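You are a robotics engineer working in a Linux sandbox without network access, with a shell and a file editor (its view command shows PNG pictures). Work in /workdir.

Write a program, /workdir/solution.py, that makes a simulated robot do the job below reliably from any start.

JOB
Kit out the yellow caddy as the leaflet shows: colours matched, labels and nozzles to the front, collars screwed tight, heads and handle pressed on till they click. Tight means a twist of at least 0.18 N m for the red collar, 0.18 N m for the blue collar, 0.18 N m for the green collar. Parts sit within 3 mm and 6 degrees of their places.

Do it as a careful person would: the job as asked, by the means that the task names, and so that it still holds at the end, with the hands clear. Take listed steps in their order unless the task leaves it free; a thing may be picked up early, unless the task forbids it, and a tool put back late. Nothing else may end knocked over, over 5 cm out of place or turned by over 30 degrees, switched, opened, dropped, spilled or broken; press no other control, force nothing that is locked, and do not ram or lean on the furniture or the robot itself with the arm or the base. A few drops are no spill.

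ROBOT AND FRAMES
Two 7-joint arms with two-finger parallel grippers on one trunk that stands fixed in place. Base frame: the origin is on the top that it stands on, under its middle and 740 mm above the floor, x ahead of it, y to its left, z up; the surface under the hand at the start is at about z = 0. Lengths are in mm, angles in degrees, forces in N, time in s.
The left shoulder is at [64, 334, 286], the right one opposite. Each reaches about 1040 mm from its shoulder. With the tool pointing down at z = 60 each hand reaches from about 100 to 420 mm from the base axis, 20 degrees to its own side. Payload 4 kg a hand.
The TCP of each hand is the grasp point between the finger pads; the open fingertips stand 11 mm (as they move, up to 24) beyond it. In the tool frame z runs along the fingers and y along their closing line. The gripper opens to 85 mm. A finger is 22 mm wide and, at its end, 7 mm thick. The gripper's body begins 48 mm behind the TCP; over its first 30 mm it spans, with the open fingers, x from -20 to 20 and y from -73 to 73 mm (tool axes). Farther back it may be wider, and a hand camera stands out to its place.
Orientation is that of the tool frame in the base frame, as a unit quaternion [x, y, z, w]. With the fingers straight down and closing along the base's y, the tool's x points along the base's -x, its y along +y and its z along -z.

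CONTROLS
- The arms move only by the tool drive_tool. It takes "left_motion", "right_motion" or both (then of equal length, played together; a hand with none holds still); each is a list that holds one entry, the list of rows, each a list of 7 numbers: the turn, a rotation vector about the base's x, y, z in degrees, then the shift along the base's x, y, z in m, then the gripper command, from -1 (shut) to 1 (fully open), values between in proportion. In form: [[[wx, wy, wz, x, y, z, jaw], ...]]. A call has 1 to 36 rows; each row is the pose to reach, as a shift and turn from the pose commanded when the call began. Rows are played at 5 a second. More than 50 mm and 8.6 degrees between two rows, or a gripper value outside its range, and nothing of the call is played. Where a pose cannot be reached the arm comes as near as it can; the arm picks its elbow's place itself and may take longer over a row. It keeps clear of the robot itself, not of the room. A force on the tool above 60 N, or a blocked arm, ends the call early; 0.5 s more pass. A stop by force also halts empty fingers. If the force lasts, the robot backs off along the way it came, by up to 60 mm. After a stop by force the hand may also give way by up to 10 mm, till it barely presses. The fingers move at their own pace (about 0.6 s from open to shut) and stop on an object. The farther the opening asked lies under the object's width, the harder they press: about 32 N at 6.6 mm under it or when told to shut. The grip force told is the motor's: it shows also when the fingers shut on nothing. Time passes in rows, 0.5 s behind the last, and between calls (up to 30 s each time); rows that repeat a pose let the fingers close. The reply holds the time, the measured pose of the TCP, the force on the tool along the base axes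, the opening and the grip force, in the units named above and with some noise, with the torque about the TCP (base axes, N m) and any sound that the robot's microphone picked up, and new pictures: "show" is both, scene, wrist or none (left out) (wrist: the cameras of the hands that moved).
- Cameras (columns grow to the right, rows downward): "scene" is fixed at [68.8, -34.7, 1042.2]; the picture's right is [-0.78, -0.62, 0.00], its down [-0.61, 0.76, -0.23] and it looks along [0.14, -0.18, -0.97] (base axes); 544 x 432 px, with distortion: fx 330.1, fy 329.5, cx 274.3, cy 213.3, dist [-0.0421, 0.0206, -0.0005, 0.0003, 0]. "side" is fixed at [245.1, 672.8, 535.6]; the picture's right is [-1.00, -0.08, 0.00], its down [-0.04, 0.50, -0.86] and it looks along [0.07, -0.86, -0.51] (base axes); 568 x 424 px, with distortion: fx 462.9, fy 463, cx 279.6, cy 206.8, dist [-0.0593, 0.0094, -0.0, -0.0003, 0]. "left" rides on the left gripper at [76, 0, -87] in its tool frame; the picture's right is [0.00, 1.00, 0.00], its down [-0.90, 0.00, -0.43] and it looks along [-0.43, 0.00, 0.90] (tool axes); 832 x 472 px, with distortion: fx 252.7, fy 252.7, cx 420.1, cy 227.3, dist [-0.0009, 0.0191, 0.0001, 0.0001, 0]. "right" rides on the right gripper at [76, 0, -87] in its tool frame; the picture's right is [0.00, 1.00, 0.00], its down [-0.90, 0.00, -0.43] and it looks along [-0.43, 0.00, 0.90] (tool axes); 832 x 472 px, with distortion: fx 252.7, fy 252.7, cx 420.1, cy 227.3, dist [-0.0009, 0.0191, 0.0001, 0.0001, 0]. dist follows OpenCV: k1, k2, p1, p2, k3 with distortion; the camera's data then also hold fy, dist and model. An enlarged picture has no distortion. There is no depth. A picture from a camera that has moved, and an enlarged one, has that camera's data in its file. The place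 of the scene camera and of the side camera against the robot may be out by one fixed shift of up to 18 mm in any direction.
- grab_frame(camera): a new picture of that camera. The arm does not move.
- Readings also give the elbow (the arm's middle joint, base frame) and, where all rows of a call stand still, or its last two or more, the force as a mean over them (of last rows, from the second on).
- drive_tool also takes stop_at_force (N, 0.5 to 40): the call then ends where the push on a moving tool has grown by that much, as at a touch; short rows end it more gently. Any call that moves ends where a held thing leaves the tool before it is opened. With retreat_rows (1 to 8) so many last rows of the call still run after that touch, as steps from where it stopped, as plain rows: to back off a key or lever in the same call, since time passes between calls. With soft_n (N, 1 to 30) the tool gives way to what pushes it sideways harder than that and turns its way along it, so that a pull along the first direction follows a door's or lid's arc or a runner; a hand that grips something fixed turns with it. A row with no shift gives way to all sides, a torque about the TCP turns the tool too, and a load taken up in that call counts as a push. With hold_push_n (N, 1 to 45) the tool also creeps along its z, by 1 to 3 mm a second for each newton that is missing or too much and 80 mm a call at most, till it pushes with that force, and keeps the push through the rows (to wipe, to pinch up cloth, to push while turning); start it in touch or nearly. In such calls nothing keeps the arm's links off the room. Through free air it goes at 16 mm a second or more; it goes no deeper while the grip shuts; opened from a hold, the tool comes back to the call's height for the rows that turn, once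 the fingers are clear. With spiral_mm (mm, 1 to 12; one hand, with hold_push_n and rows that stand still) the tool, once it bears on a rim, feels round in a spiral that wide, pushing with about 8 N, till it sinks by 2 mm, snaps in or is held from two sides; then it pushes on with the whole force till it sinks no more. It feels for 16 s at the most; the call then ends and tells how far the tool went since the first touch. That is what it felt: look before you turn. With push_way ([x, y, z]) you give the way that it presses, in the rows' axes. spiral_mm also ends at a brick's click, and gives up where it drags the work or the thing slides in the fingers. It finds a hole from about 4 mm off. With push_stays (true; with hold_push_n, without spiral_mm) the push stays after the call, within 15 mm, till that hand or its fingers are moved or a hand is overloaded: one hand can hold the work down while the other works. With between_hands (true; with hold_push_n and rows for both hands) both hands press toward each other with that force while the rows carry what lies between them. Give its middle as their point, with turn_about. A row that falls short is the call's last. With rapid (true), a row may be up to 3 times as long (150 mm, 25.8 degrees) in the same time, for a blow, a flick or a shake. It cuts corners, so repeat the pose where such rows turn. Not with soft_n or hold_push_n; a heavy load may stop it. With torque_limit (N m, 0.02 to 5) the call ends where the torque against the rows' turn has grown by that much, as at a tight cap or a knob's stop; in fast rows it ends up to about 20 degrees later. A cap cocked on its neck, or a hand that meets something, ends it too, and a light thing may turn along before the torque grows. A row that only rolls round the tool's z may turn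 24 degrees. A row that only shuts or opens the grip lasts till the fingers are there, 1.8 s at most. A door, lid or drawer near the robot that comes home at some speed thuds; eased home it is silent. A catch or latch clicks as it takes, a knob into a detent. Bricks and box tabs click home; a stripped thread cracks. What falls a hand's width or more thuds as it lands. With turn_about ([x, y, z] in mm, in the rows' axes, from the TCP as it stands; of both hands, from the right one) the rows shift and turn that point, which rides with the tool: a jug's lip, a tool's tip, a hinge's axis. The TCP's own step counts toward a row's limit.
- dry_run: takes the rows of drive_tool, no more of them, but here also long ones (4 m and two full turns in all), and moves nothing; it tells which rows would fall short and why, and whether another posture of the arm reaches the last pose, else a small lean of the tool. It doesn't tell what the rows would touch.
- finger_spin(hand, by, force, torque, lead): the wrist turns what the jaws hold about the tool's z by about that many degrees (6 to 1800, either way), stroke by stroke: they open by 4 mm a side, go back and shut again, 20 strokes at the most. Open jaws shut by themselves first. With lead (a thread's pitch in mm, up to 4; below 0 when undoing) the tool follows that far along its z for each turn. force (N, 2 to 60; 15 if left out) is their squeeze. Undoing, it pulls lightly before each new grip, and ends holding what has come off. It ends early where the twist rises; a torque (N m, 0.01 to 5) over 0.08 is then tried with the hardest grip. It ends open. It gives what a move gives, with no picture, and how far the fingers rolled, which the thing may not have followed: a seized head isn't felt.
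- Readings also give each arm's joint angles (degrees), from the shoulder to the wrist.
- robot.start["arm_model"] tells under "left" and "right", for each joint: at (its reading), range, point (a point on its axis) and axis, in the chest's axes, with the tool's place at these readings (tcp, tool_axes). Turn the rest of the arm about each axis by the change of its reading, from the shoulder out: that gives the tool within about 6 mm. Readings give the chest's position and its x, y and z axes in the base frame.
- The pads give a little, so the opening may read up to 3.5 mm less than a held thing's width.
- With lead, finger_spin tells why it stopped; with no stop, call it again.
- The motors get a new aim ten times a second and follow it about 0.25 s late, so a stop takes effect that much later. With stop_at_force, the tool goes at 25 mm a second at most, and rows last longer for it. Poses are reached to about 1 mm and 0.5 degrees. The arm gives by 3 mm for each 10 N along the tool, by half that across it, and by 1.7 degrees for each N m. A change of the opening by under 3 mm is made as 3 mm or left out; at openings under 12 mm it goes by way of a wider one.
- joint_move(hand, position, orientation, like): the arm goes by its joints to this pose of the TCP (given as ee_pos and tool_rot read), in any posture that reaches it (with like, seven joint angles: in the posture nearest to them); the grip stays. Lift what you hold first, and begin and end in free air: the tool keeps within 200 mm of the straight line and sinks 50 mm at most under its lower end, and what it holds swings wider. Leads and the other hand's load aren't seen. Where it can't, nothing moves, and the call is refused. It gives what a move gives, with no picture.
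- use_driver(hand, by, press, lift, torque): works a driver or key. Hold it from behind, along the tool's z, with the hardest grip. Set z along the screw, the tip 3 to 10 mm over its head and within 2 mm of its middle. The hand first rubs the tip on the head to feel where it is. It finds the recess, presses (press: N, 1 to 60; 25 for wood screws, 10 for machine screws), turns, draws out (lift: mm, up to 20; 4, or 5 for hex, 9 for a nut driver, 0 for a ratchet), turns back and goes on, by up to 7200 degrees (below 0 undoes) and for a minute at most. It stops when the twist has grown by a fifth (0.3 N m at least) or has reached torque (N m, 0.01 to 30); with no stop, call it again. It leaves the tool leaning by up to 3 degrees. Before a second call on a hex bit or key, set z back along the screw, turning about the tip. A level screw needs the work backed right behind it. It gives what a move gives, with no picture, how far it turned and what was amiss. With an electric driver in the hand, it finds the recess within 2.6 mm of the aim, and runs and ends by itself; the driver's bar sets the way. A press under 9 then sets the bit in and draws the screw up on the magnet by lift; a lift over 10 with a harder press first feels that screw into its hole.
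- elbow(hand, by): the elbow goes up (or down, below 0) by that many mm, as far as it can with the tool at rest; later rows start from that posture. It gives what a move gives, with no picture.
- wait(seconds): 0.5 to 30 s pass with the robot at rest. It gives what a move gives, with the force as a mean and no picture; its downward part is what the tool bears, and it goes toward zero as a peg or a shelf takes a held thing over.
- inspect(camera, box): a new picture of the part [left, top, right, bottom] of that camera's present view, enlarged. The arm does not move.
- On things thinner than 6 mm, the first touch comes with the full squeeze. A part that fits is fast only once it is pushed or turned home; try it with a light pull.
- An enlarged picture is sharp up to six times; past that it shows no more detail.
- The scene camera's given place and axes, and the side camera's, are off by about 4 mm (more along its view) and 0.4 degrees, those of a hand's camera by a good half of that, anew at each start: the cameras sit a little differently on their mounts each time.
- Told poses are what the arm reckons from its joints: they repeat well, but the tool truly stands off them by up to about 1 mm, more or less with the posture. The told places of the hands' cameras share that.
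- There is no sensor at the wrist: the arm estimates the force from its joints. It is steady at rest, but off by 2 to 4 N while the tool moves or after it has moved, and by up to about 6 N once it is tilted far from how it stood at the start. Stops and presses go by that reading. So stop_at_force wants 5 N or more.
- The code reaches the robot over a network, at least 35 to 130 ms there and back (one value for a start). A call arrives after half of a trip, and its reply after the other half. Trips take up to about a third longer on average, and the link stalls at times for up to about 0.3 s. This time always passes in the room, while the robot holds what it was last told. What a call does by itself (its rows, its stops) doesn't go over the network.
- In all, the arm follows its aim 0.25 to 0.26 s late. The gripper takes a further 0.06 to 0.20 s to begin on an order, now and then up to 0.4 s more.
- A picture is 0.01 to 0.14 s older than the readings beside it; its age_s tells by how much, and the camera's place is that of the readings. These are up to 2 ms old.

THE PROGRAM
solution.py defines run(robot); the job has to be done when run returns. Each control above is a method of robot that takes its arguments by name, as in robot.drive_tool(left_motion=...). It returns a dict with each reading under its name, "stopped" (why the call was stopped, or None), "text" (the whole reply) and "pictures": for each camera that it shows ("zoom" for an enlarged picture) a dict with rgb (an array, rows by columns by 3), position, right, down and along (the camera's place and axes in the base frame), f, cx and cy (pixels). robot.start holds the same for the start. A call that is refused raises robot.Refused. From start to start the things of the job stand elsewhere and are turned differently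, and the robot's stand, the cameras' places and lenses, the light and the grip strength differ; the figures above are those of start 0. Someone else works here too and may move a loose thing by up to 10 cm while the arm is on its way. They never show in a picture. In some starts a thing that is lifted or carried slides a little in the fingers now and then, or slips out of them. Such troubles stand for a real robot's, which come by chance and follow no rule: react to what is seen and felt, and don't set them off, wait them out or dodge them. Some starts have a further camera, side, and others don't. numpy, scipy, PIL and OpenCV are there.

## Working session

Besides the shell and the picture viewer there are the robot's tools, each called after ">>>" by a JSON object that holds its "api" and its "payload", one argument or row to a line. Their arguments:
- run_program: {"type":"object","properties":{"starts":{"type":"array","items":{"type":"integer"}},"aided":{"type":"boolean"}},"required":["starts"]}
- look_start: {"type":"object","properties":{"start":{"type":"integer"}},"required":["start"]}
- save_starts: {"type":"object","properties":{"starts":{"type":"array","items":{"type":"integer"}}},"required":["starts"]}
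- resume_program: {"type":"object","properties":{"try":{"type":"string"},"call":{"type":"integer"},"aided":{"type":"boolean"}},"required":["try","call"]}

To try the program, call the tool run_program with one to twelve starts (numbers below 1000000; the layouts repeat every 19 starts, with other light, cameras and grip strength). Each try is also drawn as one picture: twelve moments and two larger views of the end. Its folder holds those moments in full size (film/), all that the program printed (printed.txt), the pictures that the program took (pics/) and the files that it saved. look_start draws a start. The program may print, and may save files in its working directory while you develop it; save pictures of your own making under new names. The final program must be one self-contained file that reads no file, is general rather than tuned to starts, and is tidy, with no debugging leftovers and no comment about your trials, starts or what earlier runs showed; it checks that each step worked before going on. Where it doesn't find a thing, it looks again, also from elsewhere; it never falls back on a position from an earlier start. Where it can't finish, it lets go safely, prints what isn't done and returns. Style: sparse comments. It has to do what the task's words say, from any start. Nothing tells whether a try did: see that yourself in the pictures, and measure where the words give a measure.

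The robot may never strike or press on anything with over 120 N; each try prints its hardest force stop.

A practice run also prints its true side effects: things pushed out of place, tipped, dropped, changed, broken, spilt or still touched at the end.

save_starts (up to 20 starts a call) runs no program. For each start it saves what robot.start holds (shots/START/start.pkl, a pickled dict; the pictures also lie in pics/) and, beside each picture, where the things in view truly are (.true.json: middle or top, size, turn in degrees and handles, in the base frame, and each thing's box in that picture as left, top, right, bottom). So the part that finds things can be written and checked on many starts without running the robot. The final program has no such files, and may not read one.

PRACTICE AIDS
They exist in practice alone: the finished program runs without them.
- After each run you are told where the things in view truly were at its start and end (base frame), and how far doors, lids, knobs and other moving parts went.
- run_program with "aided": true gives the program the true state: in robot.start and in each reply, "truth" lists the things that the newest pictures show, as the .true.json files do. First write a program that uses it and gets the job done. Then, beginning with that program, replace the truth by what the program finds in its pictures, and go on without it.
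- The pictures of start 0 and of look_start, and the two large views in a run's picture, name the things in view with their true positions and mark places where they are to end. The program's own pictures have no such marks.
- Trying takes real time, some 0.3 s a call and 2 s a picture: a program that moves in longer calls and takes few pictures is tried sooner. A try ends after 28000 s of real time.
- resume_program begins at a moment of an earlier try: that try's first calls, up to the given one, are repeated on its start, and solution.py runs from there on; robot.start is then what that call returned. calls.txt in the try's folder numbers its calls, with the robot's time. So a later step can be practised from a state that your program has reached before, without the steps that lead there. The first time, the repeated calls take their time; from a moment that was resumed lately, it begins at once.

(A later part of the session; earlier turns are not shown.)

```bash
cd /workdir; cat src/35_find.py src/50_look.py
```

```text
# ---------------------------------------------------------------- finding things

SLIDING = np.array([8, 8, 0.01, 0.01, 0.01, 12])
FREE = np.array([8, 8, 5, 12, 12, 12])
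FAINT, SURE, CLEAR = 0.35, 0.42, 0.62


def probe(thing, view, screens, reach):
    mesh = thing.kind.mesh
    if not view.framed(thing.hull).any():
        return None
    points, ways = mesh.edges(apply(inverse(thing.pose), view.eye), np.sqrt(mesh.radius) / 3.5)
    points = apply(thing.pose, points)
    seen = view.shows(points, screens)
    return Probes(view, points[seen], ways[seen] @ thing.pose[:3, :3].T, reach) if seen.sum() > 12 else None


def probe_pads(view, reach):
    points, ways = Mesh(*finger_pads(view.width)).edges(apply(inverse(view.tool), view.eye), 1.0)
    points = apply(view.tool, points)
    return Probes(view, points, ways @ view.tool[:3, :3].T, reach) if view.framed(points).all() else None


def solve(rows, sofar, width):
    """The step, in standard deviations, that lays the probed edges on the pictures' edges."""
    step = np.zeros(len(sofar))
    for _ in range(6):
        matrix, pull = np.eye(len(step)), -(sofar + step)
        for probes, jacobian in rows:
            miss, weight = probes.pull(jacobian @ step, width)
            weight = weight / (4 * (0.25 + (0.3 * probes.scale) ** 2))
            matrix = matrix + jacobian.T @ (jacobian * weight[:, None])
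            pull = pull + jacobian.T @ (weight * miss)
        step += np.linalg.solve(matrix, pull)
    return step


def fitted(thing, views, screens, play=SLIDING, frame=None, widths=(4, 2, 1, 0.6)):
    """The thing, moved by about play at most (along and round frame's axes) to match the pictures."""
    frame = shift(*thing.middle) if frame is None else frame
    inside, sofar = inverse(frame) @ thing.pose, np.zeros(6)
    for width in widths:
        found = filter(None, (probe(thing, view, screens, 3 * width) for view in views))
        sofar += solve([(probes, probes.jacobian(frame) * play) for probes in found], sofar, width)
        thing = thing.moved(frame @ nudged(np.eye(4), sofar * play) @ inside)
    if thing.kind.round:
        thing.pose = thing.pose @ turn(EZ, -(sofar * play)[3:] @ inside[:3, 2])
    return thing


def edge_support(thing, views, screens, ways=np.eye(3)):
    """The share of the thing's edges that show. Each counts by how much it moves when the thing goes those ways."""
    shown, total = 0.0, 3.0 * len(ways)
    for probes in filter(None, (probe(thing, view, screens, 2) for view in views)):
        counts = np.linalg.norm(probes.slope @ ways.T, axis=1) / np.linalg.norm(probes.slope, axis=1)
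        shown, total = shown + counts @ probes.pull(0 * counts, 0.85)[1], total + counts.sum()
    return shown / total


def tint(thing, views, screens, patch):
    """How much of a patch on a thing is seen in the thing's colour, and how much is seen at all."""
    spots, normals = apply(thing.pose, patch[:, :3]), patch[:, 3:] @ thing.pose[:3, :3].T
    coloured = seen = 0.0
    for view in views:
        facing = np.einsum("ij,ij->i", unit(view.eye - spots), normals) - 0.15
        keep = facing > 0
        keep[keep] = view.shows(spots[keep], [thing, *screens])
        if keep.any():
            coloured += facing[keep] @ view.at(view.mask(thing.colour), spots[keep]) / 255 / len(spots)
            seen += facing[keep].sum() / len(spots)
    return coloured, seen


def label_vote(pose, view, screens):
    """Above zero where a label's dark title shows on the -y side of a bottle, below zero where that side is blank."""
    title, paper = apply(pose, LABEL_TITLE), apply(pose, LABEL_TITLE - 15 * EZ)
    seen = view.shows(title, screens) & view.shows(paper, screens)
    weight = seen.mean() * ramp(unit(title[0] - view.eye) @ pose[:3, 1], 0.14, 0.3)
    if weight < 0.1:
        return 0.0
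    contrast = (view.at(view.tones, paper[seen]).mean(0) - view.at(view.tones, title[seen]).mean(0)).max() / 1000
    return weight * (2 * ramp(contrast, 0.03, 0.15) - 1)


def support(thing, views, screens, known=True, ways=np.eye(3)):
    """How well the pictures bear out that the thing is at its pose, from 0 to 1."""
    coloured, seen = tint(thing, views, screens, thing.kind.tinted)
    stained, bare = tint(thing, views, screens, thing.kind.plain)
    fit = (coloured + 0.003) / (seen + 0.004) - stained / (bare + 0.05)
    # Shade and reflections spoil the colours of these parts, so they count for little once the part is known.
    least = 0.9 if known and thing.kind in (CADDY, BOTTLE, TUBE, HANDLE) else 0
    colour = max(ramp(fit / thing.kind.purity, 0.15, 0.75), least)
    return colour * edge_support(thing, views, screens, ways) / thing.kind.contrast


class Votes:
    """Level slices over a part of the bench that tell how often each point is seen in a colour."""
    CELL = 4.0

    def __init__(self, views, colour, known, low, high):
        self.low, self.shape = low, tuple(((high - low) / self.CELL).astype(int))
        self.slices, self.warps, self.weights, self.layers, self.toward = {}, {}, {}, [], []
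        grid = np.dstack([*(np.indices(self.shape) * self.CELL + low[:, None, None]), np.full(self.shape, 70)])
        for eye, group in itertools.groupby(views, lambda view: tuple(view.eye.round(-1))):
            self.layers.append([(view, self.layer(view, colour, known)) for view in group])
            self.toward.append(unit(np.float32(eye - grid)))

    @staticmethod
    def layer(view, colour, known):
        """Where the colour is seen, and where it could be. Known things are blanked out."""
        alike, parts = view.clear * np.uint8(255), view.clear * np.uint8(255)
        for thing in known:
            shady = colour not in HUES and thing.colour in HUES and thing.kind.grips
            image = alike if thing.colour == colour or shady else parts
            if (image is alike or thing.kind.grips) and view.framed(thing.hull).any():
                for quad in np.clip(view.project(apply(thing.pose, thing.kind.mesh.quads)), -9000, 9000):
                    cv2.fillConvexPoly(image, quad.astype(np.int32), 0)
        mask = cv2.dilate(view.mask(colour), None)
        return blur(np.minimum(np.dstack([mask, np.maximum(mask, parts)]), cv2.erode(alike, None, iterations=3)[..., None]), 2)

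    def warp(self, view, layer, level):
        lens = np.c_[EX * view.f, EY * view.f, [*view.centre, 1]] @ view.pose[:3, :3].T
        plane = np.c_[EY * self.CELL, EX * self.CELL, [*self.low, level * self.CELL] - view.eye]
        return cv2.split(cv2.warpPerspective(layer, lens @ plane, self.shape[::-1], flags=cv2.WARP_INVERSE_MAP))

    def at(self, level, normal):
        if level not in self.warps:
            self.warps[level] = np.array([np.max([self.warp(*pair, level) for pair in group], axis=0) for group in self.layers])
        if normal not in self.weights:
            self.weights[normal] = np.maximum(np.array(self.toward) @ unit(np.float32(normal)) - 0.15, 0)
        if (level, normal) not in self.slices:
            coloured, seen = np.einsum("vcij,vij->cij", self.warps[level], self.weights[normal])
            self.slices[level, normal] = np.uint8(255 * (coloured + 2) / (seen + 10))
        return self.slices[level, normal]

    def scores(self, pose, patch):
        """For each cell, the mean vote of a patch when its pose is shifted there."""
        cells = np.round(apply(pose, patch[::3, :3]) / self.CELL).astype(int)
        normals = np.round(1.3 * patch[::3, 3:] @ pose[:3, :3].T)
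        pad = np.abs(cells[:, :2]).max(initial=1)
        total = np.zeros(np.add(self.shape, 2 * pad), np.uint16)
        shown = normals[:, 2] >= 0
        for (i, j, level), normal in zip(cells[shown], normals[shown]):
            total[pad - i:pad - i + self.shape[0], pad - j:pad - j + self.shape[1]] += self.at(level, tuple(normal))
        return total[pad:-pad, pad:-pad] / np.float32(255 * max(shown.sum(), 1))

    def guesses(self, kind, rest, places):
        """The likeliest poses of a part in one of its rests, at so many places, with their scores."""
        period = 360 / kind.turns if abs(rest[2, 2]) > 0.999 else 360
        poses = [turn(EZ, yaw) @ rest for yaw in kind.angles if yaw < period]
        poses = [shift(*-apply(pose, kind.tinted[:, :3].mean(0))[:2]) @ pose for pose in poses]
        scores = np.array([self.scores(pose, kind.tinted) - 0.7 * self.scores(pose, kind.plain) for pose in poses])
        best = scores.max(0)
        peaks = np.argwhere((best == ndimage.maximum_filter(best, 9)) & (best > max(0.12 if len(kind.plain) else 0.21, 0.4 * best.max())))
        for i, j in sorted(peaks, key=lambda peak: -best[tuple(peak)])[:places]:
            corner = np.maximum([i - 4, j - 4], 0)
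            window = scores[:, corner[0]:i + 5, corner[1]:j + 5]
            by_turn = window.max((1, 2))
            by_turn *= by_turn == ndimage.maximum_filter1d(by_turn, 1 + len(poses) // 8 * 2, mode="wrap")
            for k in np.argsort(-by_turn)[:min(1 + len(poses) // 12, np.count_nonzero(by_turn), 3)]:
                cell = corner + np.unravel_index(window[k].argmax(), window[k].shape)
                yield by_turn[k], shift(*(self.low + cell * self.CELL)) @ poses[k]


def neighbours(thing):
    """Poses round a match, in case it has settled on the wrong edges."""
    frame = upright(*apply(thing.pose, thing.kind.tinted[:, :3].mean(0)), heading(thing.pose[:, 1]))
    steps = [shift(*10 * turn(EZ, a)[:2, 0]) for a in range(0, 360, 90)] + [turn(EZ, a) for a in (22, -22, 180)]
    return [thing.moved(frame @ step @ inverse(frame) @ thing.pose) for step in steps]


def first(pairs, count):
    return sorted(pairs, key=lambda pair: -pair[0])[:count]


def best_match(thing, guesses, views, screens, odds):
    """Fits each guess as it rests, and the best ones also tilted. Gives the support times the odds, and the thing."""
    def tried(guess, play, widths, count=12):
        shown = [(view.shows(guess.hull).mean() * view.scale(guess.middle), view) for view in views]
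        shown = [view for size, view in first(shown, count) if size > 0]
        match = fitted(guess, shown, screens, play, widths=widths)
        return support(match, shown, screens, known=False) * odds(match.pose) * (0.83 if play is FREE else 1), match

    rough = first([tried(thing.moved(pose), SLIDING, (4, 1.5), 5) for pose in guesses], 3)
    if rough and 0.15 < rough[0][0] < CLEAR:
        rough += [tried(near, SLIDING, (4, 1.5), 5) for near in neighbours(rough[0][1])]
    rough = [match for score, match in first(rough, 3) if score > 0.7 * first(rough, 1)[0][0]]
    fine = [tried(match, SLIDING, (2, 1, 0.6)) for match in rough]
    fine += [tried(match, FREE, (5, 3, 2, 1, 0.6)) for match in rough if thing.kind.grips]
    return first([(0.0, thing), *fine], 1)[0]


def search(thing, views, others, odds, low, high):
    """Matches for a thing in an area: first as it rests on a level, then as it may lean on something."""
    kind = thing.kind
    votes = Votes(views, "slender" if kind is TUBE else thing.colour, others, low, high)
    rounds = [itertools.product(kind.rests, (0, RACK_TOP, RIMS) if kind.grips else (0,))]
    if kind.grips and len(votes.layers) > 1:
        rounds.append(itertools.product(kind.slants, (0, RACK_TOP)))
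    for rests in rounds:
        found, guesses = [pair for rest, floor in rests for pair in votes.guesses(kind, shift(z=floor) @ rest, 6)], []
        for _, pose in first([(score * odds(pose), pose) for score, pose in found], 100):
            if all(max(gap(pose, other)) > 13 for other in guesses):
                guesses.append(pose)
        yield best_match(thing, guesses[:24], views, others, odds)


def calibrate(cameras, things):
    """Fits the cameras' mounts and the things' poses together. cameras: lists of one camera's views."""
    play = np.r_[np.tile(SLIDING, len(things)), np.tile([2, 2, 3, 0.3, 0.3, 0.3], len(cameras))]
    before = [difference(np.eye(4), inverse(views[0].told) @ views[0].pose) for views in cameras]
    sofar = np.r_[np.zeros(6 * len(things)), *before] / play
    poses = [thing.pose for thing in things]
    for width in (5, 3, 2, 1.3, 0.8, 0.5):
        rows = []
        for number, views in enumerate(cameras, len(things)):
            for view in views:
                found = [probe(thing, view, things[:k] + things[k + 1:], 3 * width) for k, thing in enumerate(things)]
                for k, probes in enumerate([*found, probe_pads(view, 3 * width)]):
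                    if probes:
                        jacobian = np.zeros((len(probes.points), len(sofar) // 6, 6))
                        jacobian[:, number] = -probes.jacobian(view.pose)
                        if k < len(things):
                            jacobian[:, k] = probes.jacobian(shift(*things[k].pose[:3, 3]))
                        rows.append((probes, jacobian.reshape(-1, len(sofar)) * play))
        sofar += solve(rows, sofar, width)
        steps = (sofar * play).reshape(-1, 6)
        for thing, pose, step in zip(things, poses, steps):
            thing.pose = nudged(pose, step)
        mounts = [nudged(np.eye(4), step) for step in steps[len(things):]]
        for views, mount in zip(cameras, mounts):
            for view in views:
                view.pose = view.told @ mount
    return mounts


# ---------------------------------------------------------------- moving about and looking

BENCH_LOW, BENCH_HIGH = np.array([-40, -680]), np.array([620, 700])


class Lookout:
    """Moves the hands about and keeps track of where the things are."""

    def __init__(self, robot):
        self.robot = robot
        self.hands = self.left, self.right = Hand(robot, "left"), Hand(robot, "right")
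        self.caddy, self.rack = Thing("caddy", CADDY, "yellow"), Thing("parts tray", RACK, "dark")
        self.parts = []
        for name, kind, z in (("bottle", BOTTLE, 0), ("dip tube", TUBE, 140), ("collar", COLLAR, 124), ("head", HEAD, 145.5)):
            self.parts += [Thing(f"{colour} {name}", kind, "white" if kind is TUBE else colour,
                                 seat=shift(k * PITCH, FRONT_ROW, FLOOR + z), base=base)
                           for k, colour, base in zip((-1, 0, 1), COLOURS, self.parts[-3:] or [self.caddy] * 3)]
        for name, kind, colour, k in (("brush", BRUSH, "orange", -1), ("pumice block", PUMICE, "speckled", 1),
                                      ("handle", HANDLE, "dark", 0)):
            self.parts.append(Thing(name, kind, colour, seat=shift(k * PITCH, BACK_ROW, FLOOR), base=self.caddy))
        self.bench = Bench(self.hands, [self.caddy, self.rack, *self.parts])

    def of(self, *kinds):
        return [thing for kind in kinds for thing in self.bench.things if thing.kind is kind]

    def goal(self, thing):
        return self.caddy.pose @ thing.seat

    def attempt(self, action, *arguments):
        try:
            action(*arguments)
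        except (Trouble, self.robot.Refused) as trouble:
            print(f"Setback: {trouble}")
            return False
        return True

    def glide(self, hand, goal):
        """Up, across and down to goal. Tells whether there was a way."""
        cost, poses = self.bench.route(hand, goal)
        if cost < NEVER:
            hand.follow([*line(hand.pose, poses[0], 25), *along(poses, 35), *line(poses[-1], goal, 20)])
        return cost < NEVER

    def cross(self, hand, goal):
        """Goes to goal, if need be by way of the open air in front of the arm."""
        if max(gap(hand.pose, goal)) < 12:
            hand.settle(goal, 1.5)
        elif not self.glide(hand, goal):
            before, after = (pointing_down(380, hand.linkage.shoulder[1] / 2, 480, tipping(pose)[1]) for pose in (hand.pose, goal))
            if self.glide(hand, before) or hand.pose[2, 3] > SKY and not hand.held:
                hand.swing(after)
            if not self.glide(hand, goal):
                hand.snags.append(goal)
                raise Trouble(f"there is no way for the {hand.side} hand")

    def park(self, hand):
        """Folds an arm up and back, out of the other's way."""
        if not hand.parked:
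            self.cross(hand, hand.home)
            for _ in range(3):
                if abs(hand.joints[2]) > 8:
                    self.attempt(hand.swing, hand.home)
            hand.follow(line(hand.pose, hand.perch, 45))

    def travel(self, hand, goal):
        self.park(self.hands[hand is self.left])
        if abs(hand.joints[2]) > 30 and abs(hand.joints[1]) < 15 and hand.pose[2, 3] > SKY - 50 and not hand.held:
            self.attempt(hand.swing, hand.pose)
        if abs(hand.joints[2]) > 100 and not hand.held:
            self.park(hand)
        if hand.parked:
            hand.follow(line(hand.pose, hand.home, 45))
        self.cross(hand, goal)

    def survey(self):
        """Looks over the bench with both hands, finds the things and works out how the cameras sit."""
        views = {hand: hand.panorama() for hand in self.hands}
        for hand, pose in ((self.left, pointing_down(400, 40, 420, 180)), (self.right, pointing_down(340, -280, 400, 90)),
                           (self.right, self.right.home), (self.left, pointing_down(220, 100, 400, -140, -10)),
                           (self.left, pointing_down(400, 0, 420, 0, -12)), (self.left, self.left.home)):
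            hand.follow(line(hand.pose, raised(hand.pose, 350), 35))
            hand.swing(pose)
            views[hand] += hand.panorama()
        both = views[self.left] + views[self.right]
        rest = CADDY, COLLAR, RACK, HEAD, RACK, TUBE, HANDLE, BOTTLE, BRUSH, PUMICE
        for kinds in ((), (CADDY,), rest, rest):
            for thing in self.of(*kinds):
                if tilted(thing, 0.1):
                    self.spot(thing, both)
            level = [thing for thing in self.bench.things if not tilted(thing, 0.1)]
            self.left.mount, self.right.mount = calibrate(list(views.values()), level)
        self.bench.widen()
        for thing in self.of(CADDY, RACK):
            self.find(thing)

    def spot(self, thing, views, near=None, reach=300):
        """Searches pictures for a thing. Tells whether it was found."""
        others = self.bench.others(thing, *(part for part in self.parts if part.aboard and thing is self.caddy))
        guesses = self.bench.holders(thing)
        if thing is self.rack:
            guesses = [upright(*head.pose[:2, 3], 0, heading(head.pose[:, 0])) @ shift(k * RACK_PITCH, 20)
                       for head in others if head.kind is HEAD for k in (-1, 0, 1)]
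            collars = [other.pose[:2, 3] for other in others if other.kind is COLLAR]
            guesses += [upright(*a, 0, heading(b - a)) @ inverse(shift(*place))
                        for a, b in itertools.permutations(collars, 2) for place in HOLDERS[COLLAR][:2]]
        if thing.pose is not None:
            guesses.append(thing.pose)
        if thing.base and thing.last_seen is not None and np.hypot(*thing.last_seen[:2] - self.goal(thing)[:2, 3]) < 60:
            guesses += [shift(z=z) @ self.goal(thing) for z in (0, 8, 16)]
        low, high = BENCH_LOW, BENCH_HIGH
        if near is not None:
            low, high = np.maximum(low, near[:2] - reach), np.minimum(high, near[:2] + reach)
        odds = functools.partial(self.bench.odds, thing)
        matches = [best_match(thing, guesses, views, others, odds)]
        further = search(thing, views, others, odds, low, high)
        while matches[-1][0] < (1.15 * SURE if near is None else 1.15 * CLEAR) and (match := next(further, None)):
            matches.append(match)
        score, match = first(matches, 1)[0]
        if score >= SURE:
            self.note(thing, match.pose, views)
        return score >= SURE

    def note(self, thing, pose, views=()):
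        if thing.pose is None or max(gap(thing.pose, pose)) > 15:
            thing.label_votes = np.zeros(4)
        if thing is self.caddy and thing.pose is not None:
            for part in self.parts:
                if part.aboard:
                    part.pose = pose @ inverse(thing.pose) @ part.pose
        thing.pose = pose
        if thing.kind is BOTTLE and not tilted(thing):
            self.read_label(thing, views)
        if thing.seat is not None and self.caddy.pose is not None:
            x, y, z = apply(inverse(self.goal(thing)), pose[:3, 3])
            thing.aboard = np.hypot(x, y) < 7 and -6 < z < 22 and lean(pose[:3, 2]) < 15

    def confirm(self, thing, views, play=SLIDING):
        """Tells whether a thing is about where it was, and notes just where."""
        others = self.bench.others(thing)

        def tried(guess):
            match = fitted(guess, views, others, play, widths=(3, 1.5, 0.8, 0.5))
            return support(match, views, others), match

        score, match = tried(thing)
        if score < CLEAR and not thing.aboard:
            rival = first(map(tried, neighbours(thing)[:-1]), 1)[0]
            if rival[0] > score + (0.04 if tilted(thing) else 0.12):
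                score, match = rival
        seen = score >= (FAINT if max(gap(match.pose, thing.pose)) < 2.5 else SURE)
        if seen:
            self.note(thing, match.pose, views)
        return seen

    def look(self, point, bearing, radius=None):
        """Pictures of a point from about that side; none where no hand gets there."""
        try:
            hand, pose = self.bench.viewpoint(point, bearing)
        except Trouble:
            return []
        self.travel(hand, pose)
        hand.grip(WIDEST)
        views = [hand.snap(point, radius)] if radius else hand.panorama()
        self.glance(hand, views)
        return views

    def find(self, thing, again=False):
        """Looks for a thing round where it was last seen, then all over the bench."""
        if thing.pose is not None and not again:
            return
        near = thing.last_seen if thing.pose is None else thing.middle
        places = [np.array([x, y, 0]) for y in (0, -300, 300) for x in (170, 380)]
        for place in places if near is None else [near, *sorted(places, key=lambda p: np.linalg.norm(p - near))]:
            views = []
            for bearing in (60, -60, 180):
                views += self.look(place * [1, 1, 0], bearing)
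                if len(views) > 3 and self.spot(thing, views, place) and (not thing.kind.grips or self.make_sure(thing, views)):
                    return
        raise Trouble(f"the {thing.name} is nowhere to be seen")

    def make_sure(self, thing, views):
        """Looks closer at a find. A false one is remembered, and trusted less from then on."""
        place, radius = thing.middle, thing.kind.mesh.radius + 60
        views = views + [view for bearing in (0, 120, -120) for view in self.look(place, bearing, radius)]
        if self.spot(thing, views, place, 140):
            thing.sightings = views
            return True
        thing.mirages.append(place)
        thing.lose(thing.last_seen)
        return False

    def read_label(self, bottle, views):
        """Turns a bottle's pose so that the side most likely to bear the label is -y."""
        sides, others = [bottle.pose @ turn(EZ, yaw) for yaw in (0, 90, 180, 270)], self.bench.others(bottle)
        votes = bottle.label_votes + [sum(label_vote(side, view, others) for view in views) for side in sides]
        bottle.pose, bottle.label_votes = sides[votes.argmax()], np.clip(np.roll(votes, -votes.argmax()), -1.5, 1.5)

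    def find_label(self, bottle):
        """Looks at a bottle's sides till it is clear which bears the label."""
        for rank, aside in ((0, 30), (0, -30), (1, 0), (0, 0)):
            if bottle.kind is not BOTTLE or tilted(bottle) or bottle.label_votes[0] - bottle.label_votes[1:].max() > 0.6:
                return
            side = np.argsort(-bottle.label_votes, kind="stable")[rank]
            views = self.look(bottle.middle, heading(-bottle.pose[:, 1]) + 90 * side + aside, 110)
            if views and not self.confirm(bottle, views):
                bottle.lose()
                raise Trouble(f"the {bottle.name} is no longer where it was")

    def glance(self, hand, views):
        """Checks on the loose things in some pictures. Tells whether one has been moved."""
        moved, wider = False, functools.cache(lambda: views + hand.panorama() if len(views) == 1 else views)
        for thing in self.bench.others(hand.held):
            others, hull = self.bench.others(thing), thing.hull
            if thing.aboard or max(view.shows(hull, others).mean() for view in views) < 0.5:
                continue
            if support(fitted(thing, views, others, SLIDING / 4, widths=(2, 1)), views, others) < 0.85 * SURE:
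                before = copy.copy(thing)
                if self.spot(thing, wider(), thing.middle, 140) and np.linalg.norm(thing.middle - before.middle) > 8:
                    moved = True
                else:
                    vars(thing).update(vars(before))
        return moved
```

```bash
cd /workdir; cat src/10_mesh.py src/30_view.py; cat tools/ed.py; cat dev/st.py
```

```text
# ---------------------------------------------------------------- shapes

def ring(hx, hy, r, z, n=6):
    """A rounded rectangle at height z."""
    a = (np.arange(4 * n) + 0.5) * np.pi / (2 * n)
    c, s = np.cos(a), np.sin(a)
    reach = r / np.sqrt(c[0]) if n > 1 else r / c[0]
    return np.c_[np.sign(c) * (hx - r) + reach * c, np.sign(s) * (hy - r) + reach * s, np.full(4 * n, z)]


def lathe(*profile, n=6):
    return np.array([ring(r, r, r, z, n) for r, z in profile])


def capped(rings):
    rings = np.asarray(rings, float)
    ends = [r.mean(0) + 1e-4 * (r - r.mean(0)) for r in (rings[0], rings[-1])]
    return np.array([ends[0], *rings, ends[1]])


def block(hx, hy, z0, z1, r=0.1, n=1):
    return capped([ring(hx, hy, r, z0, n), ring(hx, hy, r, z1, n)])


def slab(outline, half, bevel=0.0):
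    """An outline in the y-z plane, drawn out along x."""
    y, z = np.transpose(outline).astype(float)
    outer = np.c_[y, z][::int(np.sign(np.sum(y * np.roll(z, -1) - z * np.roll(y, -1))))]
    inner = outer + bevel * unit(np.roll(outer, -1, 0) - np.roll(outer, 1, 0))[:, ::-1] * [-1, 1]
    layers = {-half: inner, bevel - half: outer, half - bevel: outer, half: inner}
    return capped([np.insert(points, 0, x, 1) for x, points in layers.items()])


def distances(points, solids, overhangs=True):
    """From points to the nearest of some rounded boxes; without overhangs, the boxes reach down to the ground."""
    def corner(u, v):
        return np.sqrt(np.maximum(u, 0) ** 2 + np.maximum(v, 0) ** 2) + np.minimum(np.maximum(u, v), 0)

    px, py, pz = np.moveaxis(points, -1, 0).astype(np.float32, order="C")
    nearest = np.inf
    for x, y, z0, z1, hx, hy, r in np.asarray(solids).tolist():
        flat = corner(np.abs(px - x) + (r - hx), np.abs(py - y) + (r - hy)) - r
        nearest = np.minimum(nearest, corner(flat, np.maximum(pz - z1, z0 - pz) if overhangs else pz - z1))
    return nearest


class Mesh:
    """Surfaces lofted through stacks of rings, with the edges that a camera can see on them."""

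    def __init__(self, *lofts, lines=()):
        quads, ends, sides = [], [], []
        for rings in lofts:
            after = np.roll(rings, -1, 1)
            faces = np.stack([rings[:-1], after[:-1], after[1:], rings[1:]], 2)
            number = sum(map(len, quads)) + np.arange(faces[..., 0, 0].size).reshape(faces.shape[:2])
            padded = np.vstack([number[:1], number, number[-1:]])
            quads.append(faces.reshape(-1, 4, 3))
            ends += [np.stack([rings, after], 2), np.stack([rings[:-1], rings[1:]], 2)]
            sides += [np.stack([padded[:-1], padded[1:]], 2), np.stack([np.roll(number, 1, 1), number], 2)]
        self.quads = np.vstack(quads)
        self.ends = np.vstack([e.reshape(-1, 2, 3) for e in ends])
        self.sides = np.vstack([s.reshape(-1, 2) for s in sides])
        cross = np.cross(self.quads[:, 2] - self.quads[:, 0], self.quads[:, 3] - self.quads[:, 1])
        self.normals, self.areas = unit(cross), np.linalg.norm(cross, axis=1) / 2
        self.sharp = (np.einsum("ij,ij->i", *self.normals[self.sides.T]) < 0.62) | np.equal(*self.sides.T)
        for z in lines:
            self.sharp |= np.abs(self.ends[:, :, 2] - z).max(1) < 0.01
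        self.corners = self.quads.reshape(-1, 3)
        self.low, self.high = self.corners.min(0), self.corners.max(0)
        self.middle = (self.low + self.high) / 2
        self.radius = np.linalg.norm(self.corners - self.middle, axis=1).max()

    def hides(self, eye, points, slack=1.0):
        """Which of the points lie behind this mesh, seen from eye (all in the mesh's frame)."""
        quads = self.quads - eye
        depth = np.einsum("ij,ij->i", self.normals, quads[:, 0])
        front = (depth < 0) & (self.areas > 0.3)
        quads, rays = quads[front], points - eye
        walls = unit(np.cross(quads, np.roll(quads, -1, 1))).astype(np.float32)
        ways = unit(rays).astype(np.float32)
        inside = np.ones((len(points), len(quads)), bool)
        for k in range(4):
            inside &= ways @ walls[:, k].T <= 1e-7
        i, j = np.nonzero(inside)
        hit = depth[front][j] / np.minimum(np.einsum("ij,ij->i", ways[i], self.normals[front][j]), -1e-6)
        hidden = np.zeros(len(points), bool)
        hidden[i[hit < np.linalg.norm(rays[i], axis=1) - slack]] = True
        return hidden

    def marks(self, eye, spacing):
        """Edge numbers and fractions of points along the outlines and creases that face eye."""
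        front = (np.einsum("ij,ij->i", self.normals, self.quads[:, 0] - eye) < 0)[self.sides]
        shown = np.nonzero((front[:, 0] != front[:, 1]) | (self.sharp & front.any(1)))[0]
        run = np.r_[0, np.cumsum(np.linalg.norm(np.diff(self.ends[shown], axis=1)[:, 0], axis=1))]
        along = np.arange(spacing / 2, run[-1], spacing)
        k = np.searchsorted(run, along) - 1
        return shown[k], (along - run[k]) / (run[k + 1] - run[k])

    def edges(self, eye, spacing):
        number, part = self.marks(eye, spacing)
        a, b = self.ends[number, 0], self.ends[number, 1]
        points = a + part[:, None] * (b - a)
        seen = ~self.hides(eye, points)
        return points[seen], unit(b - a)[seen]


# ---------------------------------------------------------------- pictures

HUES = {"red": (-25, -12, 11, 17), "orange": (12, 17, 29, 35), "yellow": (31, 37, 56, 68),
        "green": (75, 95, 160, 175), "blue": (192, 204, 234, 244)}


def ramp(value, zero, one):
    return np.clip((value - zero) / (one - zero), 0, 1)


def blur(image, sigma):
    return cv2.GaussianBlur(image, (0, 0), sigma)


def colour_cast(rgb):
    rgb = blur(rgb.astype(np.float32), 2)[::4, ::4].reshape(-1, 3) + 1
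    lit = rgb[(rgb.mean(1) > np.median(rgb)) & (rgb.max(1) < 245)]
    return np.median(lit / lit.mean(1, keepdims=True), axis=0)


def camera_pose(picture):
    pose = shift(*picture["position"])
    pose[:3, :3] = Rotation.from_matrix(np.transpose([picture[axis] for axis in ("right", "down", "along")])).as_matrix()
    return pose


class View:
    """An enlarged picture from a hand's camera, with that camera's pose."""

    def __init__(self, picture, tool, width, mount, cast):
        self.f, self.centre = picture["f"], np.array([picture["cx"], picture["cy"]])
        self.rgb = np.clip(picture["rgb"] / cast, 0, 255).astype(np.uint8)
        self.size = np.array(self.rgb.shape[1::-1])
        self.told, self.tool, self.width = camera_pose(picture), tool, width
        self.pose = self.told @ mount
        self.clear = np.ones(self.rgb.shape[:2], np.uint8)
        for piece in gripper_outline(width):
            corners = np.clip(self.project(apply(tool, piece)), -20000, 20000).astype(np.int32)
            cv2.fillConvexPoly(self.clear, cv2.convexHull(corners), 0)
        self.clear = cv2.erode(self.clear, None, iterations=int(2 + self.f / 130))
        self.masks = {}
        self.tones = np.uint16(1000 * np.log(blur(self.rgb.astype(np.float32), 0.8) + 20))
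        # Like pictures taken with the hand elsewhere: only edges that show in all of them count.
        self.twins = []

    @property
    def eye(self):
        return self.pose[:3, 3]

    def project(self, points):
        local = (points - self.eye) @ self.pose[:3, :3]
        return self.centre + self.f * local[..., :2] / np.maximum(local[..., 2:], 1e-3)

    def scale(self, points):
        """Pixels per mm at these points."""
        return self.f / np.maximum((points - self.eye) @ self.pose[:3, 2], 30)

    def framed(self, points):
        pixels = self.project(points)
        return ((pixels > 3) & (pixels < self.size - 4)).all(-1)

    def at(self, image, points):
        column, row = np.clip(np.round(self.project(points)), 0, self.size - 1).astype(int).T
        return image[row, column]

    def shows(self, points, screens=()):
        """Which points are in the picture and not behind the gripper or the given things."""
        seen = self.framed(points) & (self.at(self.clear, points) > 0)
        for thing in screens:
            seen[seen] = ~thing.hides(self.eye, points[seen])
        return seen

    def mask(self, colour):
        """How well each pixel fits a colour or a finish, from 0 to 255."""
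        if colour not in self.masks:
            rgb = blur(self.rgb.astype(np.float32), 0.7)
            hue, saturation, value = cv2.split(cv2.cvtColor(rgb, cv2.COLOR_RGB2HSV))
            vivid = ramp(saturation * value / (value + 12), 0.14, 0.26)
            light = value / np.percentile(value[::4, ::4][self.clear[::4, ::4] >= self.clear.max()] + 1, 75)
            if colour in HUES:
                a, b, c, d = HUES[colour]
                hue = (hue - a) % 360 + a
                fit = vivid * ramp(hue, a, b) * ramp(hue, d, c)
            elif colour == "speckled":
                size = min(1.0, 0.75 * self.eye[2] / self.f)
                small = cv2.resize(np.log1p(light), None, fx=size, fy=size, interpolation=cv2.INTER_AREA)
                rough = np.sqrt(np.abs(cv2.medianBlur(cv2.cornerMinEigenVal(small, 3), 5)))
                fit = (1 - vivid) * cv2.resize(ramp(rough, 0.011, 0.023), tuple(self.size))
            elif colour == "slender":
                disc = cv2.getStructuringElement(cv2.MORPH_ELLIPSE, [int(13 * self.f / self.eye[2]) | 1] * 2)
                ridge = cv2.morphologyEx(self.tones.min(2), cv2.MORPH_TOPHAT, disc) / 1000
                fit = self.mask("white") / 255 * ramp(ridge, 0.025, 0.08)
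            else:
                fit = (1 - vivid) * ramp(light, *((0.7, 0.5) if colour == "dark" else (0.4, 0.6)))
            self.masks[colour] = (255 * fit * self.clear).astype(np.uint8)
        return self.masks[colour]


def sample(image, pixels):
    return cv2.remap(image, np.float32(pixels), None, cv2.INTER_LINEAR, borderMode=cv2.BORDER_REPLICATE)


class Probes:
    """Short search lines across a model's edges in one picture."""

    def __init__(self, view, points, ways, reach):
        pixels = view.project(points)
        along = view.project(points + 0.1 * ways) - pixels
        self.scale = np.median(view.scale(points))
        along = unit(along)
        across = along[:, ::-1] * [1, -1]
        self.points = points
        self.slope = np.stack([np.einsum("ij,ij->i", view.project(points + 0.1 * e) - pixels, across) * 10
                               for e in np.eye(3)], 1)
        self.half = int(np.clip(reach * self.scale, 4, 70)) + 2
        line = pixels[:, None] + np.arange(-self.half - 1, self.half + 2)[:, None] * across[:, None]
        line, along = np.float32(line), np.float32(along[:, None])
        tones = np.float32([sum(sample(each.tones, line + k * along) for k in (-2.7, -0.9, 0.9, 2.7))
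                            for each in (view, *view.twins)]) / 4000
        steep = np.sqrt(np.square(tones[:, :, 2:] - tones[:, :, :-2]) @ np.ones(3, np.float32)).min(0) / 2
        before, here, after = steep[:, :-2], steep[:, 1:-1], steep[:, 2:]
        peak = (here > before) & (here >= after)
        self.offsets = np.arange(1 - self.half, self.half) + peak * (after - before) / np.maximum(
            2 * (2 * here - before - after), 1e-9)
        self.strength = peak * here ** 2 / (here ** 2 + 0.03 ** 2) * np.sqrt(here / (steep.max(1, keepdims=True) + 1e-9))

    def pull(self, moved, width):
        """For probes whose edges have moved so many pixels: the way to the picture's edge, and its weight."""
        miss = self.offsets - moved[:, None]
        weight = self.strength * np.exp(-0.5 * (miss / max(width * self.scale, 0.8)) ** 2)
        best = np.arange(len(miss)), weight.argmax(1)
        return miss[best], weight[best]

    def jacobian(self, frame):
        """How the edges move in the picture for shifts along and turns round a frame's axes."""
        return np.c_[self.slope @ frame[:3, :3], np.radians(np.cross(self.points - frame[:3, 3], self.slope)) @ frame[:3, :3]]
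# from ed import *: F('35_find'); R(old,new); B(start,end,new); writes at once
import glob
S={}
def F(n): S['p']=glob.glob(f'/workdir/src/{n}*.py')[0] if '/' not in n else n
def _rw(f): s=open(S['p']).read(); s=f(s); open(S['p'],'w').write(s)
def R(a,b):
    def f(s): assert s.count(a)==1,(s.count(a),a); return s.replace(a,b)
    _rw(f)
def B(a,b,new):
    def f(s):
        assert s.count(a)==1,(s.count(a),a); i=s.index(a); j=s.index(b,i+1) if b else len(s); return s[:i]+new+s[j:]
    _rw(f)
# states(run,name,lo,hi) -> yields (job, args, n) rebuilt from the run's log.pkl
exec(open('/workdir/dev/sv.py').read())
def POSE(p): return '(%.0f %.0f %.0f|%.0f %.0f)' % (*p[:3, 3], heading(p[:, 0]), lean(-p[:3, 2]))
def allp(path):
    f=open(path,'rb')
    while True:
        try: yield pickle.load(f)
        except EOFError: return
def vnums(a): return sum(map(vnums,a),[]) if isinstance(a,list) else [a['V']] if isinstance(a,dict) and 'V' in a else []
def states(run,name,lo=0,hi=None,what=''):
    hi=(lo or 9999) if hi is None else hi
    S=[s for s in allp(f'/workdir/runs/{run}/log.pkl') if s['name']==name and lo<=s['n']<=hi and what in str(s['args'][:1])+str([h['held'] for h in s['hands'].values()])]
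    class R: pass
    r=R(); r.start=next(allp(f'/workdir/runs/{run}/replies.pkl'))[2]
    for p in r.start['pictures'].values(): p['rgb']=cv2.imdecode(p['rgb'],1)
    need=sorted(set(vnums([s['args'] for s in S]))); it=iviews(run,need) if need else iter(()); V={}
    for s in S:
        while any(n not in V for n in vnums(s['args'])): v=next(it); V[v.n]=v
        for n in [n for n in V if n<min(vnums(s['args']) or [0])-25]: del V[n]
        job=Job(r); T={t.name:t for t in job.bench.things}; H={h.side:h for h in job.hands}
        def D(a): return [D(x) for x in a] if isinstance(a,list) else (T[a['T']] if 'T' in a else H[a['H']] if 'H' in a else V.get(a['V'])) if isinstance(a,dict) else a
        for d,o in ((s['things'],T),(s['hands'],H)):
            for k in d: vars(o[k]).update({a:D(b) for a,b in d[k].items()})
        job.bench.ground=s['ground']; job.origin=s['origin']; job.T=T; job.first_hold=s.get('first_hold',next((h.hold for h in job.hands if h.held),None))
        if len(s['ground'])>4: job.bench.fence=ConvexHull(s['ground']).equations
        yield job,D(s['args']),s['n']
def err(t,v):
    W={CADDY:'cleaning caddy',BOTTLE:'sprayer bottle',TUBE:'dip tube',COLLAR:' collar',HEAD:'trigger head',BRUSH:'scrubbing',PUMICE:'pumice',HANDLE:'caddy handle'}
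    c=t.middle
    X=[x for x in v.truth if W[t.kind] in x['name'] and (t.colour not in COLOURS or x['name'].startswith(t.colour))]
    if not X: return None,None
    x=min(X,key=lambda x:np.linalg.norm(c-x['centre'])); return c-x['centre'],x
```

```bash
cd /workdir; cat dev/log.py; cat dev/drop.py; ls runs | tail -12; df -h . | tail -1
```

```text
# ---- development only
import pickle, time, traceback, builtins
np.set_printoptions(precision=1, suppress=True, linewidth=200)
class Tap:
    def __init__(s, robot, save=True):
        s.r, s.start, s.Refused, s.truth, s.clock, s.n = robot, robot.start, robot.Refused, [], 0, 0
        s.f = open('replies.pkl', 'wb') if save else None
        s.k = 0; s.put('start', {}, robot.start)
    def put(s, name, kw, r):
        if s.f:
            if isinstance(r, dict):
                r = {**r, 'pictures': {k: {**p, 'rgb': cv2.imencode('.png', np.ascontiguousarray(p['rgb']))[1]} for k, p in r['pictures'].items()}}
            if s.f.tell() > 36e6: s.k += 1; s.f = open('replies%d.pkl' % s.k, 'wb')
            pickle.dump((name, kw, r), s.f); s.f.flush()
    def __getattr__(s, name):
        def f(**kw):
            s.n += 1
            if s.n == CAP[0]: raise RuntimeError('CAP')
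            try: r = getattr(s.r, name)(**kw)
            except s.Refused as e:
                s.put(name, kw, str(e)); LOG('REFUSED', name, str(e)[:300]); raise
            s.put(name, kw, r); s.truth = r.get('truth') or s.truth; s.clock = r.get('clock', s.clock)
            opts = {k: v for k, v in kw.items() if k in ('stop_at_force', 'hold_push_n', 'spiral_mm', 'by', 'torque_limit')}
            if name == 'elbow': LOG('elbow', kw, r[kw['hand'] + '_joint angles'][2], r['stopped'])
            elif opts or 'out of reach' in r['text'] or 'leant' in r['text'] or r['stopped'] or 'heard' in r['text']:
                h = kw.get('hand') or ('left' if 'left_motion' in kw else 'right')
                extra = [l[:260].replace('the force on the tool changed by as much as was asked; the commanded pose now lies on the row\'s line, as far along as the tool got', 'FORCE')
                         for l in r['text'].split('\n') if not l.startswith(("left_", "right_", "chest", "clock", "hardest", "stops so")) and "joints allow" not in l]
                LOG('.', name, opts, h, r.get(h + '_ee_pos'), 'F', r.get(h + '_force'), 'w', r.get(h + '_width'), extra)
            return r
        return f
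CAP = [1300]; LOGF = None; TAP = None; DEPTH = [0]
def LOG(*a):
    builtins.print('%4d %5.0f' % (TAP.n, TAP.clock), ' ' * DEPTH[0], *a, file=LOGF, flush=True)
def print(*a):
    LOG('!!', *a); builtins.print('%d:' % TAP.n, *(str(x)[:150] for x in a))
WORD = {CADDY: 'cleaning caddy', BOTTLE: 'sprayer bottle', TUBE: 'dip tube', COLLAR: ' collar', HEAD: 'trigger head', BRUSH: 'scrubbing', PUMICE: 'pumice', HANDLE: 'caddy handle'}
def ERR(t):
    if t.pose is None: return 'lost'
    c = t.middle
    T = [x for x in TAP.truth if WORD.get(t.kind, '?') in x['name'] and (t.colour not in COLOURS or x['name'].startswith(t.colour))]
    out = 'at %s yaw %.0f lean %.1f' % (c, heading(t.pose[:, 0]), lean(t.pose[:3, 2]))
    if not T: return out
    x = min(T, key=lambda x: np.linalg.norm(c - x['centre']))
    return out + ' ERR %s %.1f (tilt %s)' % (c - x['centre'], wrap(heading(t.pose[:, 0]) - x['yaw'], 360 / (1 if t.kind is BOTTLE else t.kind.turns)) * (not t.kind.round), x['tilt'])
def POSE(p): return '(%.0f %.0f %.0f|%.0f %.0f)' % (*p[:3, 3], heading(p[:, 0]), lean(-p[:3, 2]))
LAST = [0]
_support = support
def support(*a, **k):
    LAST.append(_support(*a, **k)); return LAST[-1]
JOB = []; STATES = [None]
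_init, _enlarge = Job.__init__, Hand.enlarge
def _i(s, r): JOB[:] = [s]; _init(s, r)
def _e(s, *a): v = _enlarge(s, *a); v.n = TAP.n; return v
Job.__init__, Hand.enlarge = _i, _e
def CODE(a):
    return [CODE(x) for x in a] if isinstance(a, (list, tuple)) else {'T': a.name} if isinstance(a, Thing) else {'H': a.side} if isinstance(a, Hand) else {'V': a.n} if isinstance(a, View) else a
def STATE(name, a):
    j = JOB[0]
    pickle.dump(dict(n=TAP.n, name=name, args=CODE(a), ground=j.bench.ground[ConvexHull(j.bench.ground).vertices] if len(j.bench.ground) > 4 else j.bench.ground, origin=getattr(j, 'origin', None), first_hold=getattr(j, 'first_hold', None),
        things={t.name: {k: CODE(v) for k, v in vars(t).items() if k not in ('name', 'kind', 'colour', 'seat', 'base')} for t in j.bench.things},
        hands={h.side: {k: CODE(v) for k, v in vars(h).items() if k not in ('robot', 'linkage', 'picture')} for h in j.hands}), STATES[0]); STATES[0].flush()
def trace(cls, name, say):
    old = getattr(cls, name)
    def new(self, *a, **k):
        n = len(LAST); t0 = time.process_time(); h = a[0].hold if name == 'check_hold' else None
        if name == 'route' and self is not JOB[0].bench: return old(self, *a, **k)
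        STATE(name, a); DEPTH[0] += 1
        try: r = old(self, *a, **k)
        finally: DEPTH[0] -= 1
        dt = time.process_time() - t0
        LOG(name, say(self, r, *a), *(['sup %.2f' % max(LAST[n:])] if LAST[n:] and name not in ('take', 'install', 'survey') else []),
            *([difference(np.eye(4), shift(z=-10) @ a[0].hold @ inverse(h) @ shift(z=10))] if h is not None else []), *(['cpu %.0f' % dt] if dt > 3 else []))
        return r
    setattr(cls, name, new)
for n in ('spot', 'confirm', 'inspect'): trace(Job, n, lambda s, r, t, *a: f'{t.name} {r} {ERR(t)}')
trace(Job, 'check_hold', lambda s, r, h, *a: f'{h.held.name} {ERR(h.held)}')
trace(Job, 'glance', lambda s, r, *a: r)
trace(Job, 'survey', lambda s, r: ' '.join(str(difference(np.eye(4), h.mount).round(2).tolist()) for h in s.hands) + str([t.label_votes.round(1).tolist() for t in s.of(BOTTLE)]))
trace(Job, 'take', lambda s, r, t, *a: f'{t.name} w {r[0].width} q {r[0].joints}' if r[0] else 'in order')
trace(Job, 'install', lambda s, r, t: f'======== {t.name} done={t.done}')
trace(Bench, 'transfer', lambda s, r, t, *a: f'{t.name} {r[0].side} {POSE(r[2])} w {grasps(t.kind)[1][r[1]]}/{grasps(t.kind)[2][r[1]]} c {grasps(t.kind)[3][r[1]]:.0f}' + (' stop ' + POSE(r[3]) if r[3] is not None else ''))
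trace(Bench, 'route', lambda s, r, h, g: f'{h.side} {POSE(g)} cost {r[0]:.0f} z {r[1][[0,-1],2,3] if r[1] is not None else 0} q3 {h.joints[2]:.0f}')
trace(Hand, 'swing', lambda s, r, g: f'{s.side} {POSE(g)}')
_run = run
def run(robot, save=True, out='log.txt'):
    global LOGF, TAP
    STATES[0] = open(out.replace('.txt', '.pkl'), 'wb'); LOGF = open(out, 'w'); TAP = Tap(robot, save)
    try: _run(TAP)
    except Exception:
        LOG(traceback.format_exc()); print('CRASH', traceback.format_exc()[-140:])
    LOG('end cpu', time.process_time())


# ---- deliberate drops
import os
RNG = np.random.default_rng(int(os.getcwd().split('start')[-1]) if 'start' in os.getcwd() else os.getpid()); DROPPED = set(); ARMED = [None]
CHANCE = {BOTTLE: .34, TUBE: .34, COLLAR: .34, HEAD: .34, BRUSH: .6, PUMICE: .6, HANDLE: .7}
_glide, _play, _step = Job.glide, Hand.play, Job.step
def glide(s, hand, goal):
    t = hand.held
    if t and t not in DROPPED:
        DROPPED.add(t)
        if RNG.random() < CHANCE[t.kind]:
            ARMED[0] = (hand.pose, RNG.uniform(0.02, 0.95) * np.linalg.norm((goal - hand.pose)[:2, 3]))
    try: return _glide(s, hand, goal)
    finally: ARMED[0] = None
def play(s, poses, start=None, **o):
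    if ARMED[0] and s.held:
        far = [k for k, p in enumerate(poses) if np.linalg.norm((p - ARMED[0][0])[:2, 3]) > ARMED[0][1]]
        if far:
            ARMED[0] = None; k = far[0]; t = s.held; s.held = None
            rows = [[*d[3:].tolist(), *(d[:3] / 1000).tolist(), -1.0 if i < k else float(min(2 * (s.width + 8) / WIDEST - 1, 1))]
                    for i, p in enumerate(poses[:k + 3]) for d in [difference(s.pose if start is None else start, p)]]
            s.read(s.robot.drive_tool(**{f"{s.side}_motion": [rows]})); s.grip(0); t.lose(s.pose[:3, 3])
            raise Trouble(f"DROP {t.name} at {POSE(s.pose)}")
    return _play(s, poses, start, **o)
FAILED = set()
def step(s, things):
    for t in things:
        if t.base in FAILED: FAILED.add(t)
    _step(s, [t for t in things if t not in FAILED])
    for t in things:
        if not t.done and t not in FAILED: FAILED.add(t); print('FAILED', t.name)
        t.done = True
    return not FAILED
Job.glide, Hand.play, Job.step = glide, play, step
023_start59
023_start60
024_start55
024_start56
024_start57
024_start60
025_start61
025_start62
025_start63
025_start64
025_start65
025_start66
/dev/vda        252G  3.0G   79G   4% /
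```

```bash
cd /workdir; grep -n "transfer handle" runs/025_start62/log.txt | head; cat tools/lg.sh; n=$(grep "transfer handle" runs/025_start62/log.txt | head -1 | awk '{print $1}'); tools/lg.sh 025_start62 $n $((n+50)) | cut -c1-230 | head -60
```

```text
320: 675  1042    transfer handle right (450 -149 239|97 0) w 20/36 c 0
351: 728  1116    transfer handle right (197 173 242|100 1) w 20/36 c 0
#!/bin/sh
# lg.sh run from to [grep -v pattern]
grep -v -E "${4:-route|glance False|confirm caddy True|swing}" /workdir/runs/$1/log.txt | sed 's/  */ /g; s/stopped in row//; s/drive_tool//; s/\[ /[/g; s/(tilt 0) //; s/stop_at_force/feel/' | awk -v a=$2 -v b=$3 '$1>=a && $1<=b' | sed "s,^ *,," | cut -d" " -f1,3- | cut -c1-200
675 inspect pumice block True at [195.7 265.5 50.1] yaw 90 lean 0.3 ERR [-0.3 0.5 0.1] -0.4 sup 0.80
675 install ======== pumice block done=True
675 transfer handle right (450 -149 239|97 0) w 20/36 c 0
680 confirm handle True at [449.9 -147.9 125.2] yaw -83 lean 0.0 ERR [-0.1 1.1 0.2] 0.5 sup 0.75
682 .  {'feel': 12} right [449.6, -148.2, 237.9] F [0.0, 0.0, -0.3] w 36.5 []
683 take handle w 19.9 q [13. 21.4 -16.4 94.2 6.4 65.4 65.8]
690 check_hold handle at [192.4 181.8 201.2] yaw -91 lean 4.5 ERR [-0.6 8.8 -0.8] 0.3 sup 0.60 [-0.5 -0. 1.4 0.2 4.4 0.2]
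694 .  {'feel': 7} right [194.6, 175.4, 286.9] F [0.0, -1.4, 0.5] w 19.9 [' 4 (right hand): FORCE']
700 check_hold handle at [192.6 178.4 209.4] yaw -91 lean 2.4 ERR [-1.4 11.4 -4.6] -0.9 (tilt 4) sup 0.55 [-0.5 -0.5 3.3 -0. 2.2 0.6]
704 .  {'feel': 7} right [194.6, 176.7, 285.9] F [1.1, -0.4, -0.8] w 19.9 [' 5 (right hand): FORCE']
707 .  {'feel': 7} right [193.9, 173.8, 249.8] F [0.1, -1.1, -2.9] w 19.9 []
708 .  {'hold_push_n': 25} right [193.8, 176.1, 240.5] F [0.9, -3.7, 24.5] w 19.9 []
709 .  {'hold_push_n': 35} right [193.6, 179.5, 239.6] F [1.0, 0.5, 34.7] w 19.9 []
710 .  {'hold_push_n': 45} right [193.8, 182.0, 238.1] F [0.8, 3.0, 44.0] w 19.9 []
711 .  {'hold_push_n': 45} right [193.3, 183.4, 237.3] F [1.0, 6.0, 43.2] w 19.9 []
712 .  {'hold_push_n': 4} right [193.6, 174.5, 236.5] F [1.9, 1.0, 3.7] w 19.6 []
714 .  {} right [193.2, 181.5, 304.6] F [0.7, -1.7, -1.8] w 31.5 ['heard: thud']
718 .  {'feel': 7} right [193.9, 176.2, 266.4] F [1.1, -1.7, -0.6] w 0.0 []
719 .  {'hold_push_n': 25} right [194.2, 176.4, 212.0] F [-0.2, -1.9, 0.8] w 0.0 []
720 .  {'hold_push_n': 35} right [193.8, 176.5, 158.8] F [0.2, -1.1, -0.5] w 0.0 []
721 .  {'hold_push_n': 45} right [194.3, 176.4, 103.6] F [0.4, -2.0, -0.3] w 0.0 []
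722 .  {'hold_push_n': 45} right [194.2, 176.3, 75.4] F [-2.6, -16.1, 42.1] w 0.0 []
723 .  {'hold_push_n': 4} right [194.2, 176.4, 75.5] F [-0.1, -2.4, 5.5] w 0.0 []
725 elbow {'hand': 'right', 'by': 60.82649976061087} -9.4 None
```

```bash
cd /workdir; export OMP_NUM_THREADS=1 OPENBLAS_NUM_THREADS=1; cat dev/sv.py dev/rv.py | head -70
```

```text
exec(open('/workdir/dev/rv.py').read())
import sys,time
def surveyviews(s,run='012'):
    global mounts
    old=mounts; mounts=lambda r:{'left':np.eye(4),'right':np.eye(4)}
    V=list(iviews(f'{run}_start{s}',range(37))); T=truethings(s); mounts=old
    calibrate([[v for v in V if v.hand==h] for h in('left','right')],[t for t in T if getattr(t,'tilt',0)==0])
    return V,T
def crop(v,c,r,items=(),size=330):
    p=v.project(c); k=size/2/(r*v.scale(c)); M=np.array([[k,0,size/2-k*p[0]],[0,k,size/2-k*p[1]]])
    im=cv2.warpAffine((255*(v.rgb[:,:,::-1]/255.)**.6).astype(np.uint8),M,(size,size),flags=cv2.INTER_CUBIC)
    for t in items:
        q,w=t.kind.mesh.edges(apply(inverse(t.pose),v.eye),r/40)
        for u in v.project(apply(t.pose,q)): cv2.circle(im,tuple(int(round(a*16)) for a in np.clip(M@[*u,1],-999,999)),10,(255,0,255),-1,cv2.LINE_AA,4)
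    return im
# views(run, calls) -> {call: View with .truth,.hand}; mounts taken from the run's log
exec(open('/workdir/dev/shape.py').read())
import re,ast
def mounts(run):
    l=[l for l in open(f'/workdir/runs/{run}/log.txt') if ' survey ' in l][0]
    m=re.findall(r'\[[-\d., ]+\]',l); return dict(zip(('left','right'),[nudged(np.eye(4),np.array(ast.literal_eval(x))) for x in m[:2]]))
def iviews(run,calls=None):
    f=open(f'/workdir/runs/{run}/replies.pkl','rb'); M=mounts(run); i=-1; k=0; cast={}; lens={}; w={}
    while calls is None or i<max(calls):
        i+=1
        if not f.peek(1):
            k+=1
            try: f=open(f'/workdir/runs/{run}/replies{k}.pkl','rb')
            except OSError: return
        n,kw,r=pickle.load(f)
        if not isinstance(r,dict): continue
        for h in M:
            if h+'_width' in r: w[h]=r[h+'_width']
            if i==0:
                p=r['pictures'][h]; cast[h]=colour_cast(cv2.imdecode(p['rgb'],1)); lens[h]=inverse(toolpose(r,h))@camera_pose(p)
        if n=='inspect' and (calls is None or i in calls):
            h=kw['camera']; p=r['pictures']['zoom']; p['rgb']=cv2.imdecode(p['rgb'],1)
            v=View(p,camera_pose(p)@inverse(lens[h]),w[h],M[h],cast[h]); v.truth=r.get('truth'); v.hand=h; v.n=i
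            yield v
def views(run,calls): return {v.n:v for v in iviews(run,calls)}
def true(v): return [x for x in map(truepose,v.truth or []) if x]
```

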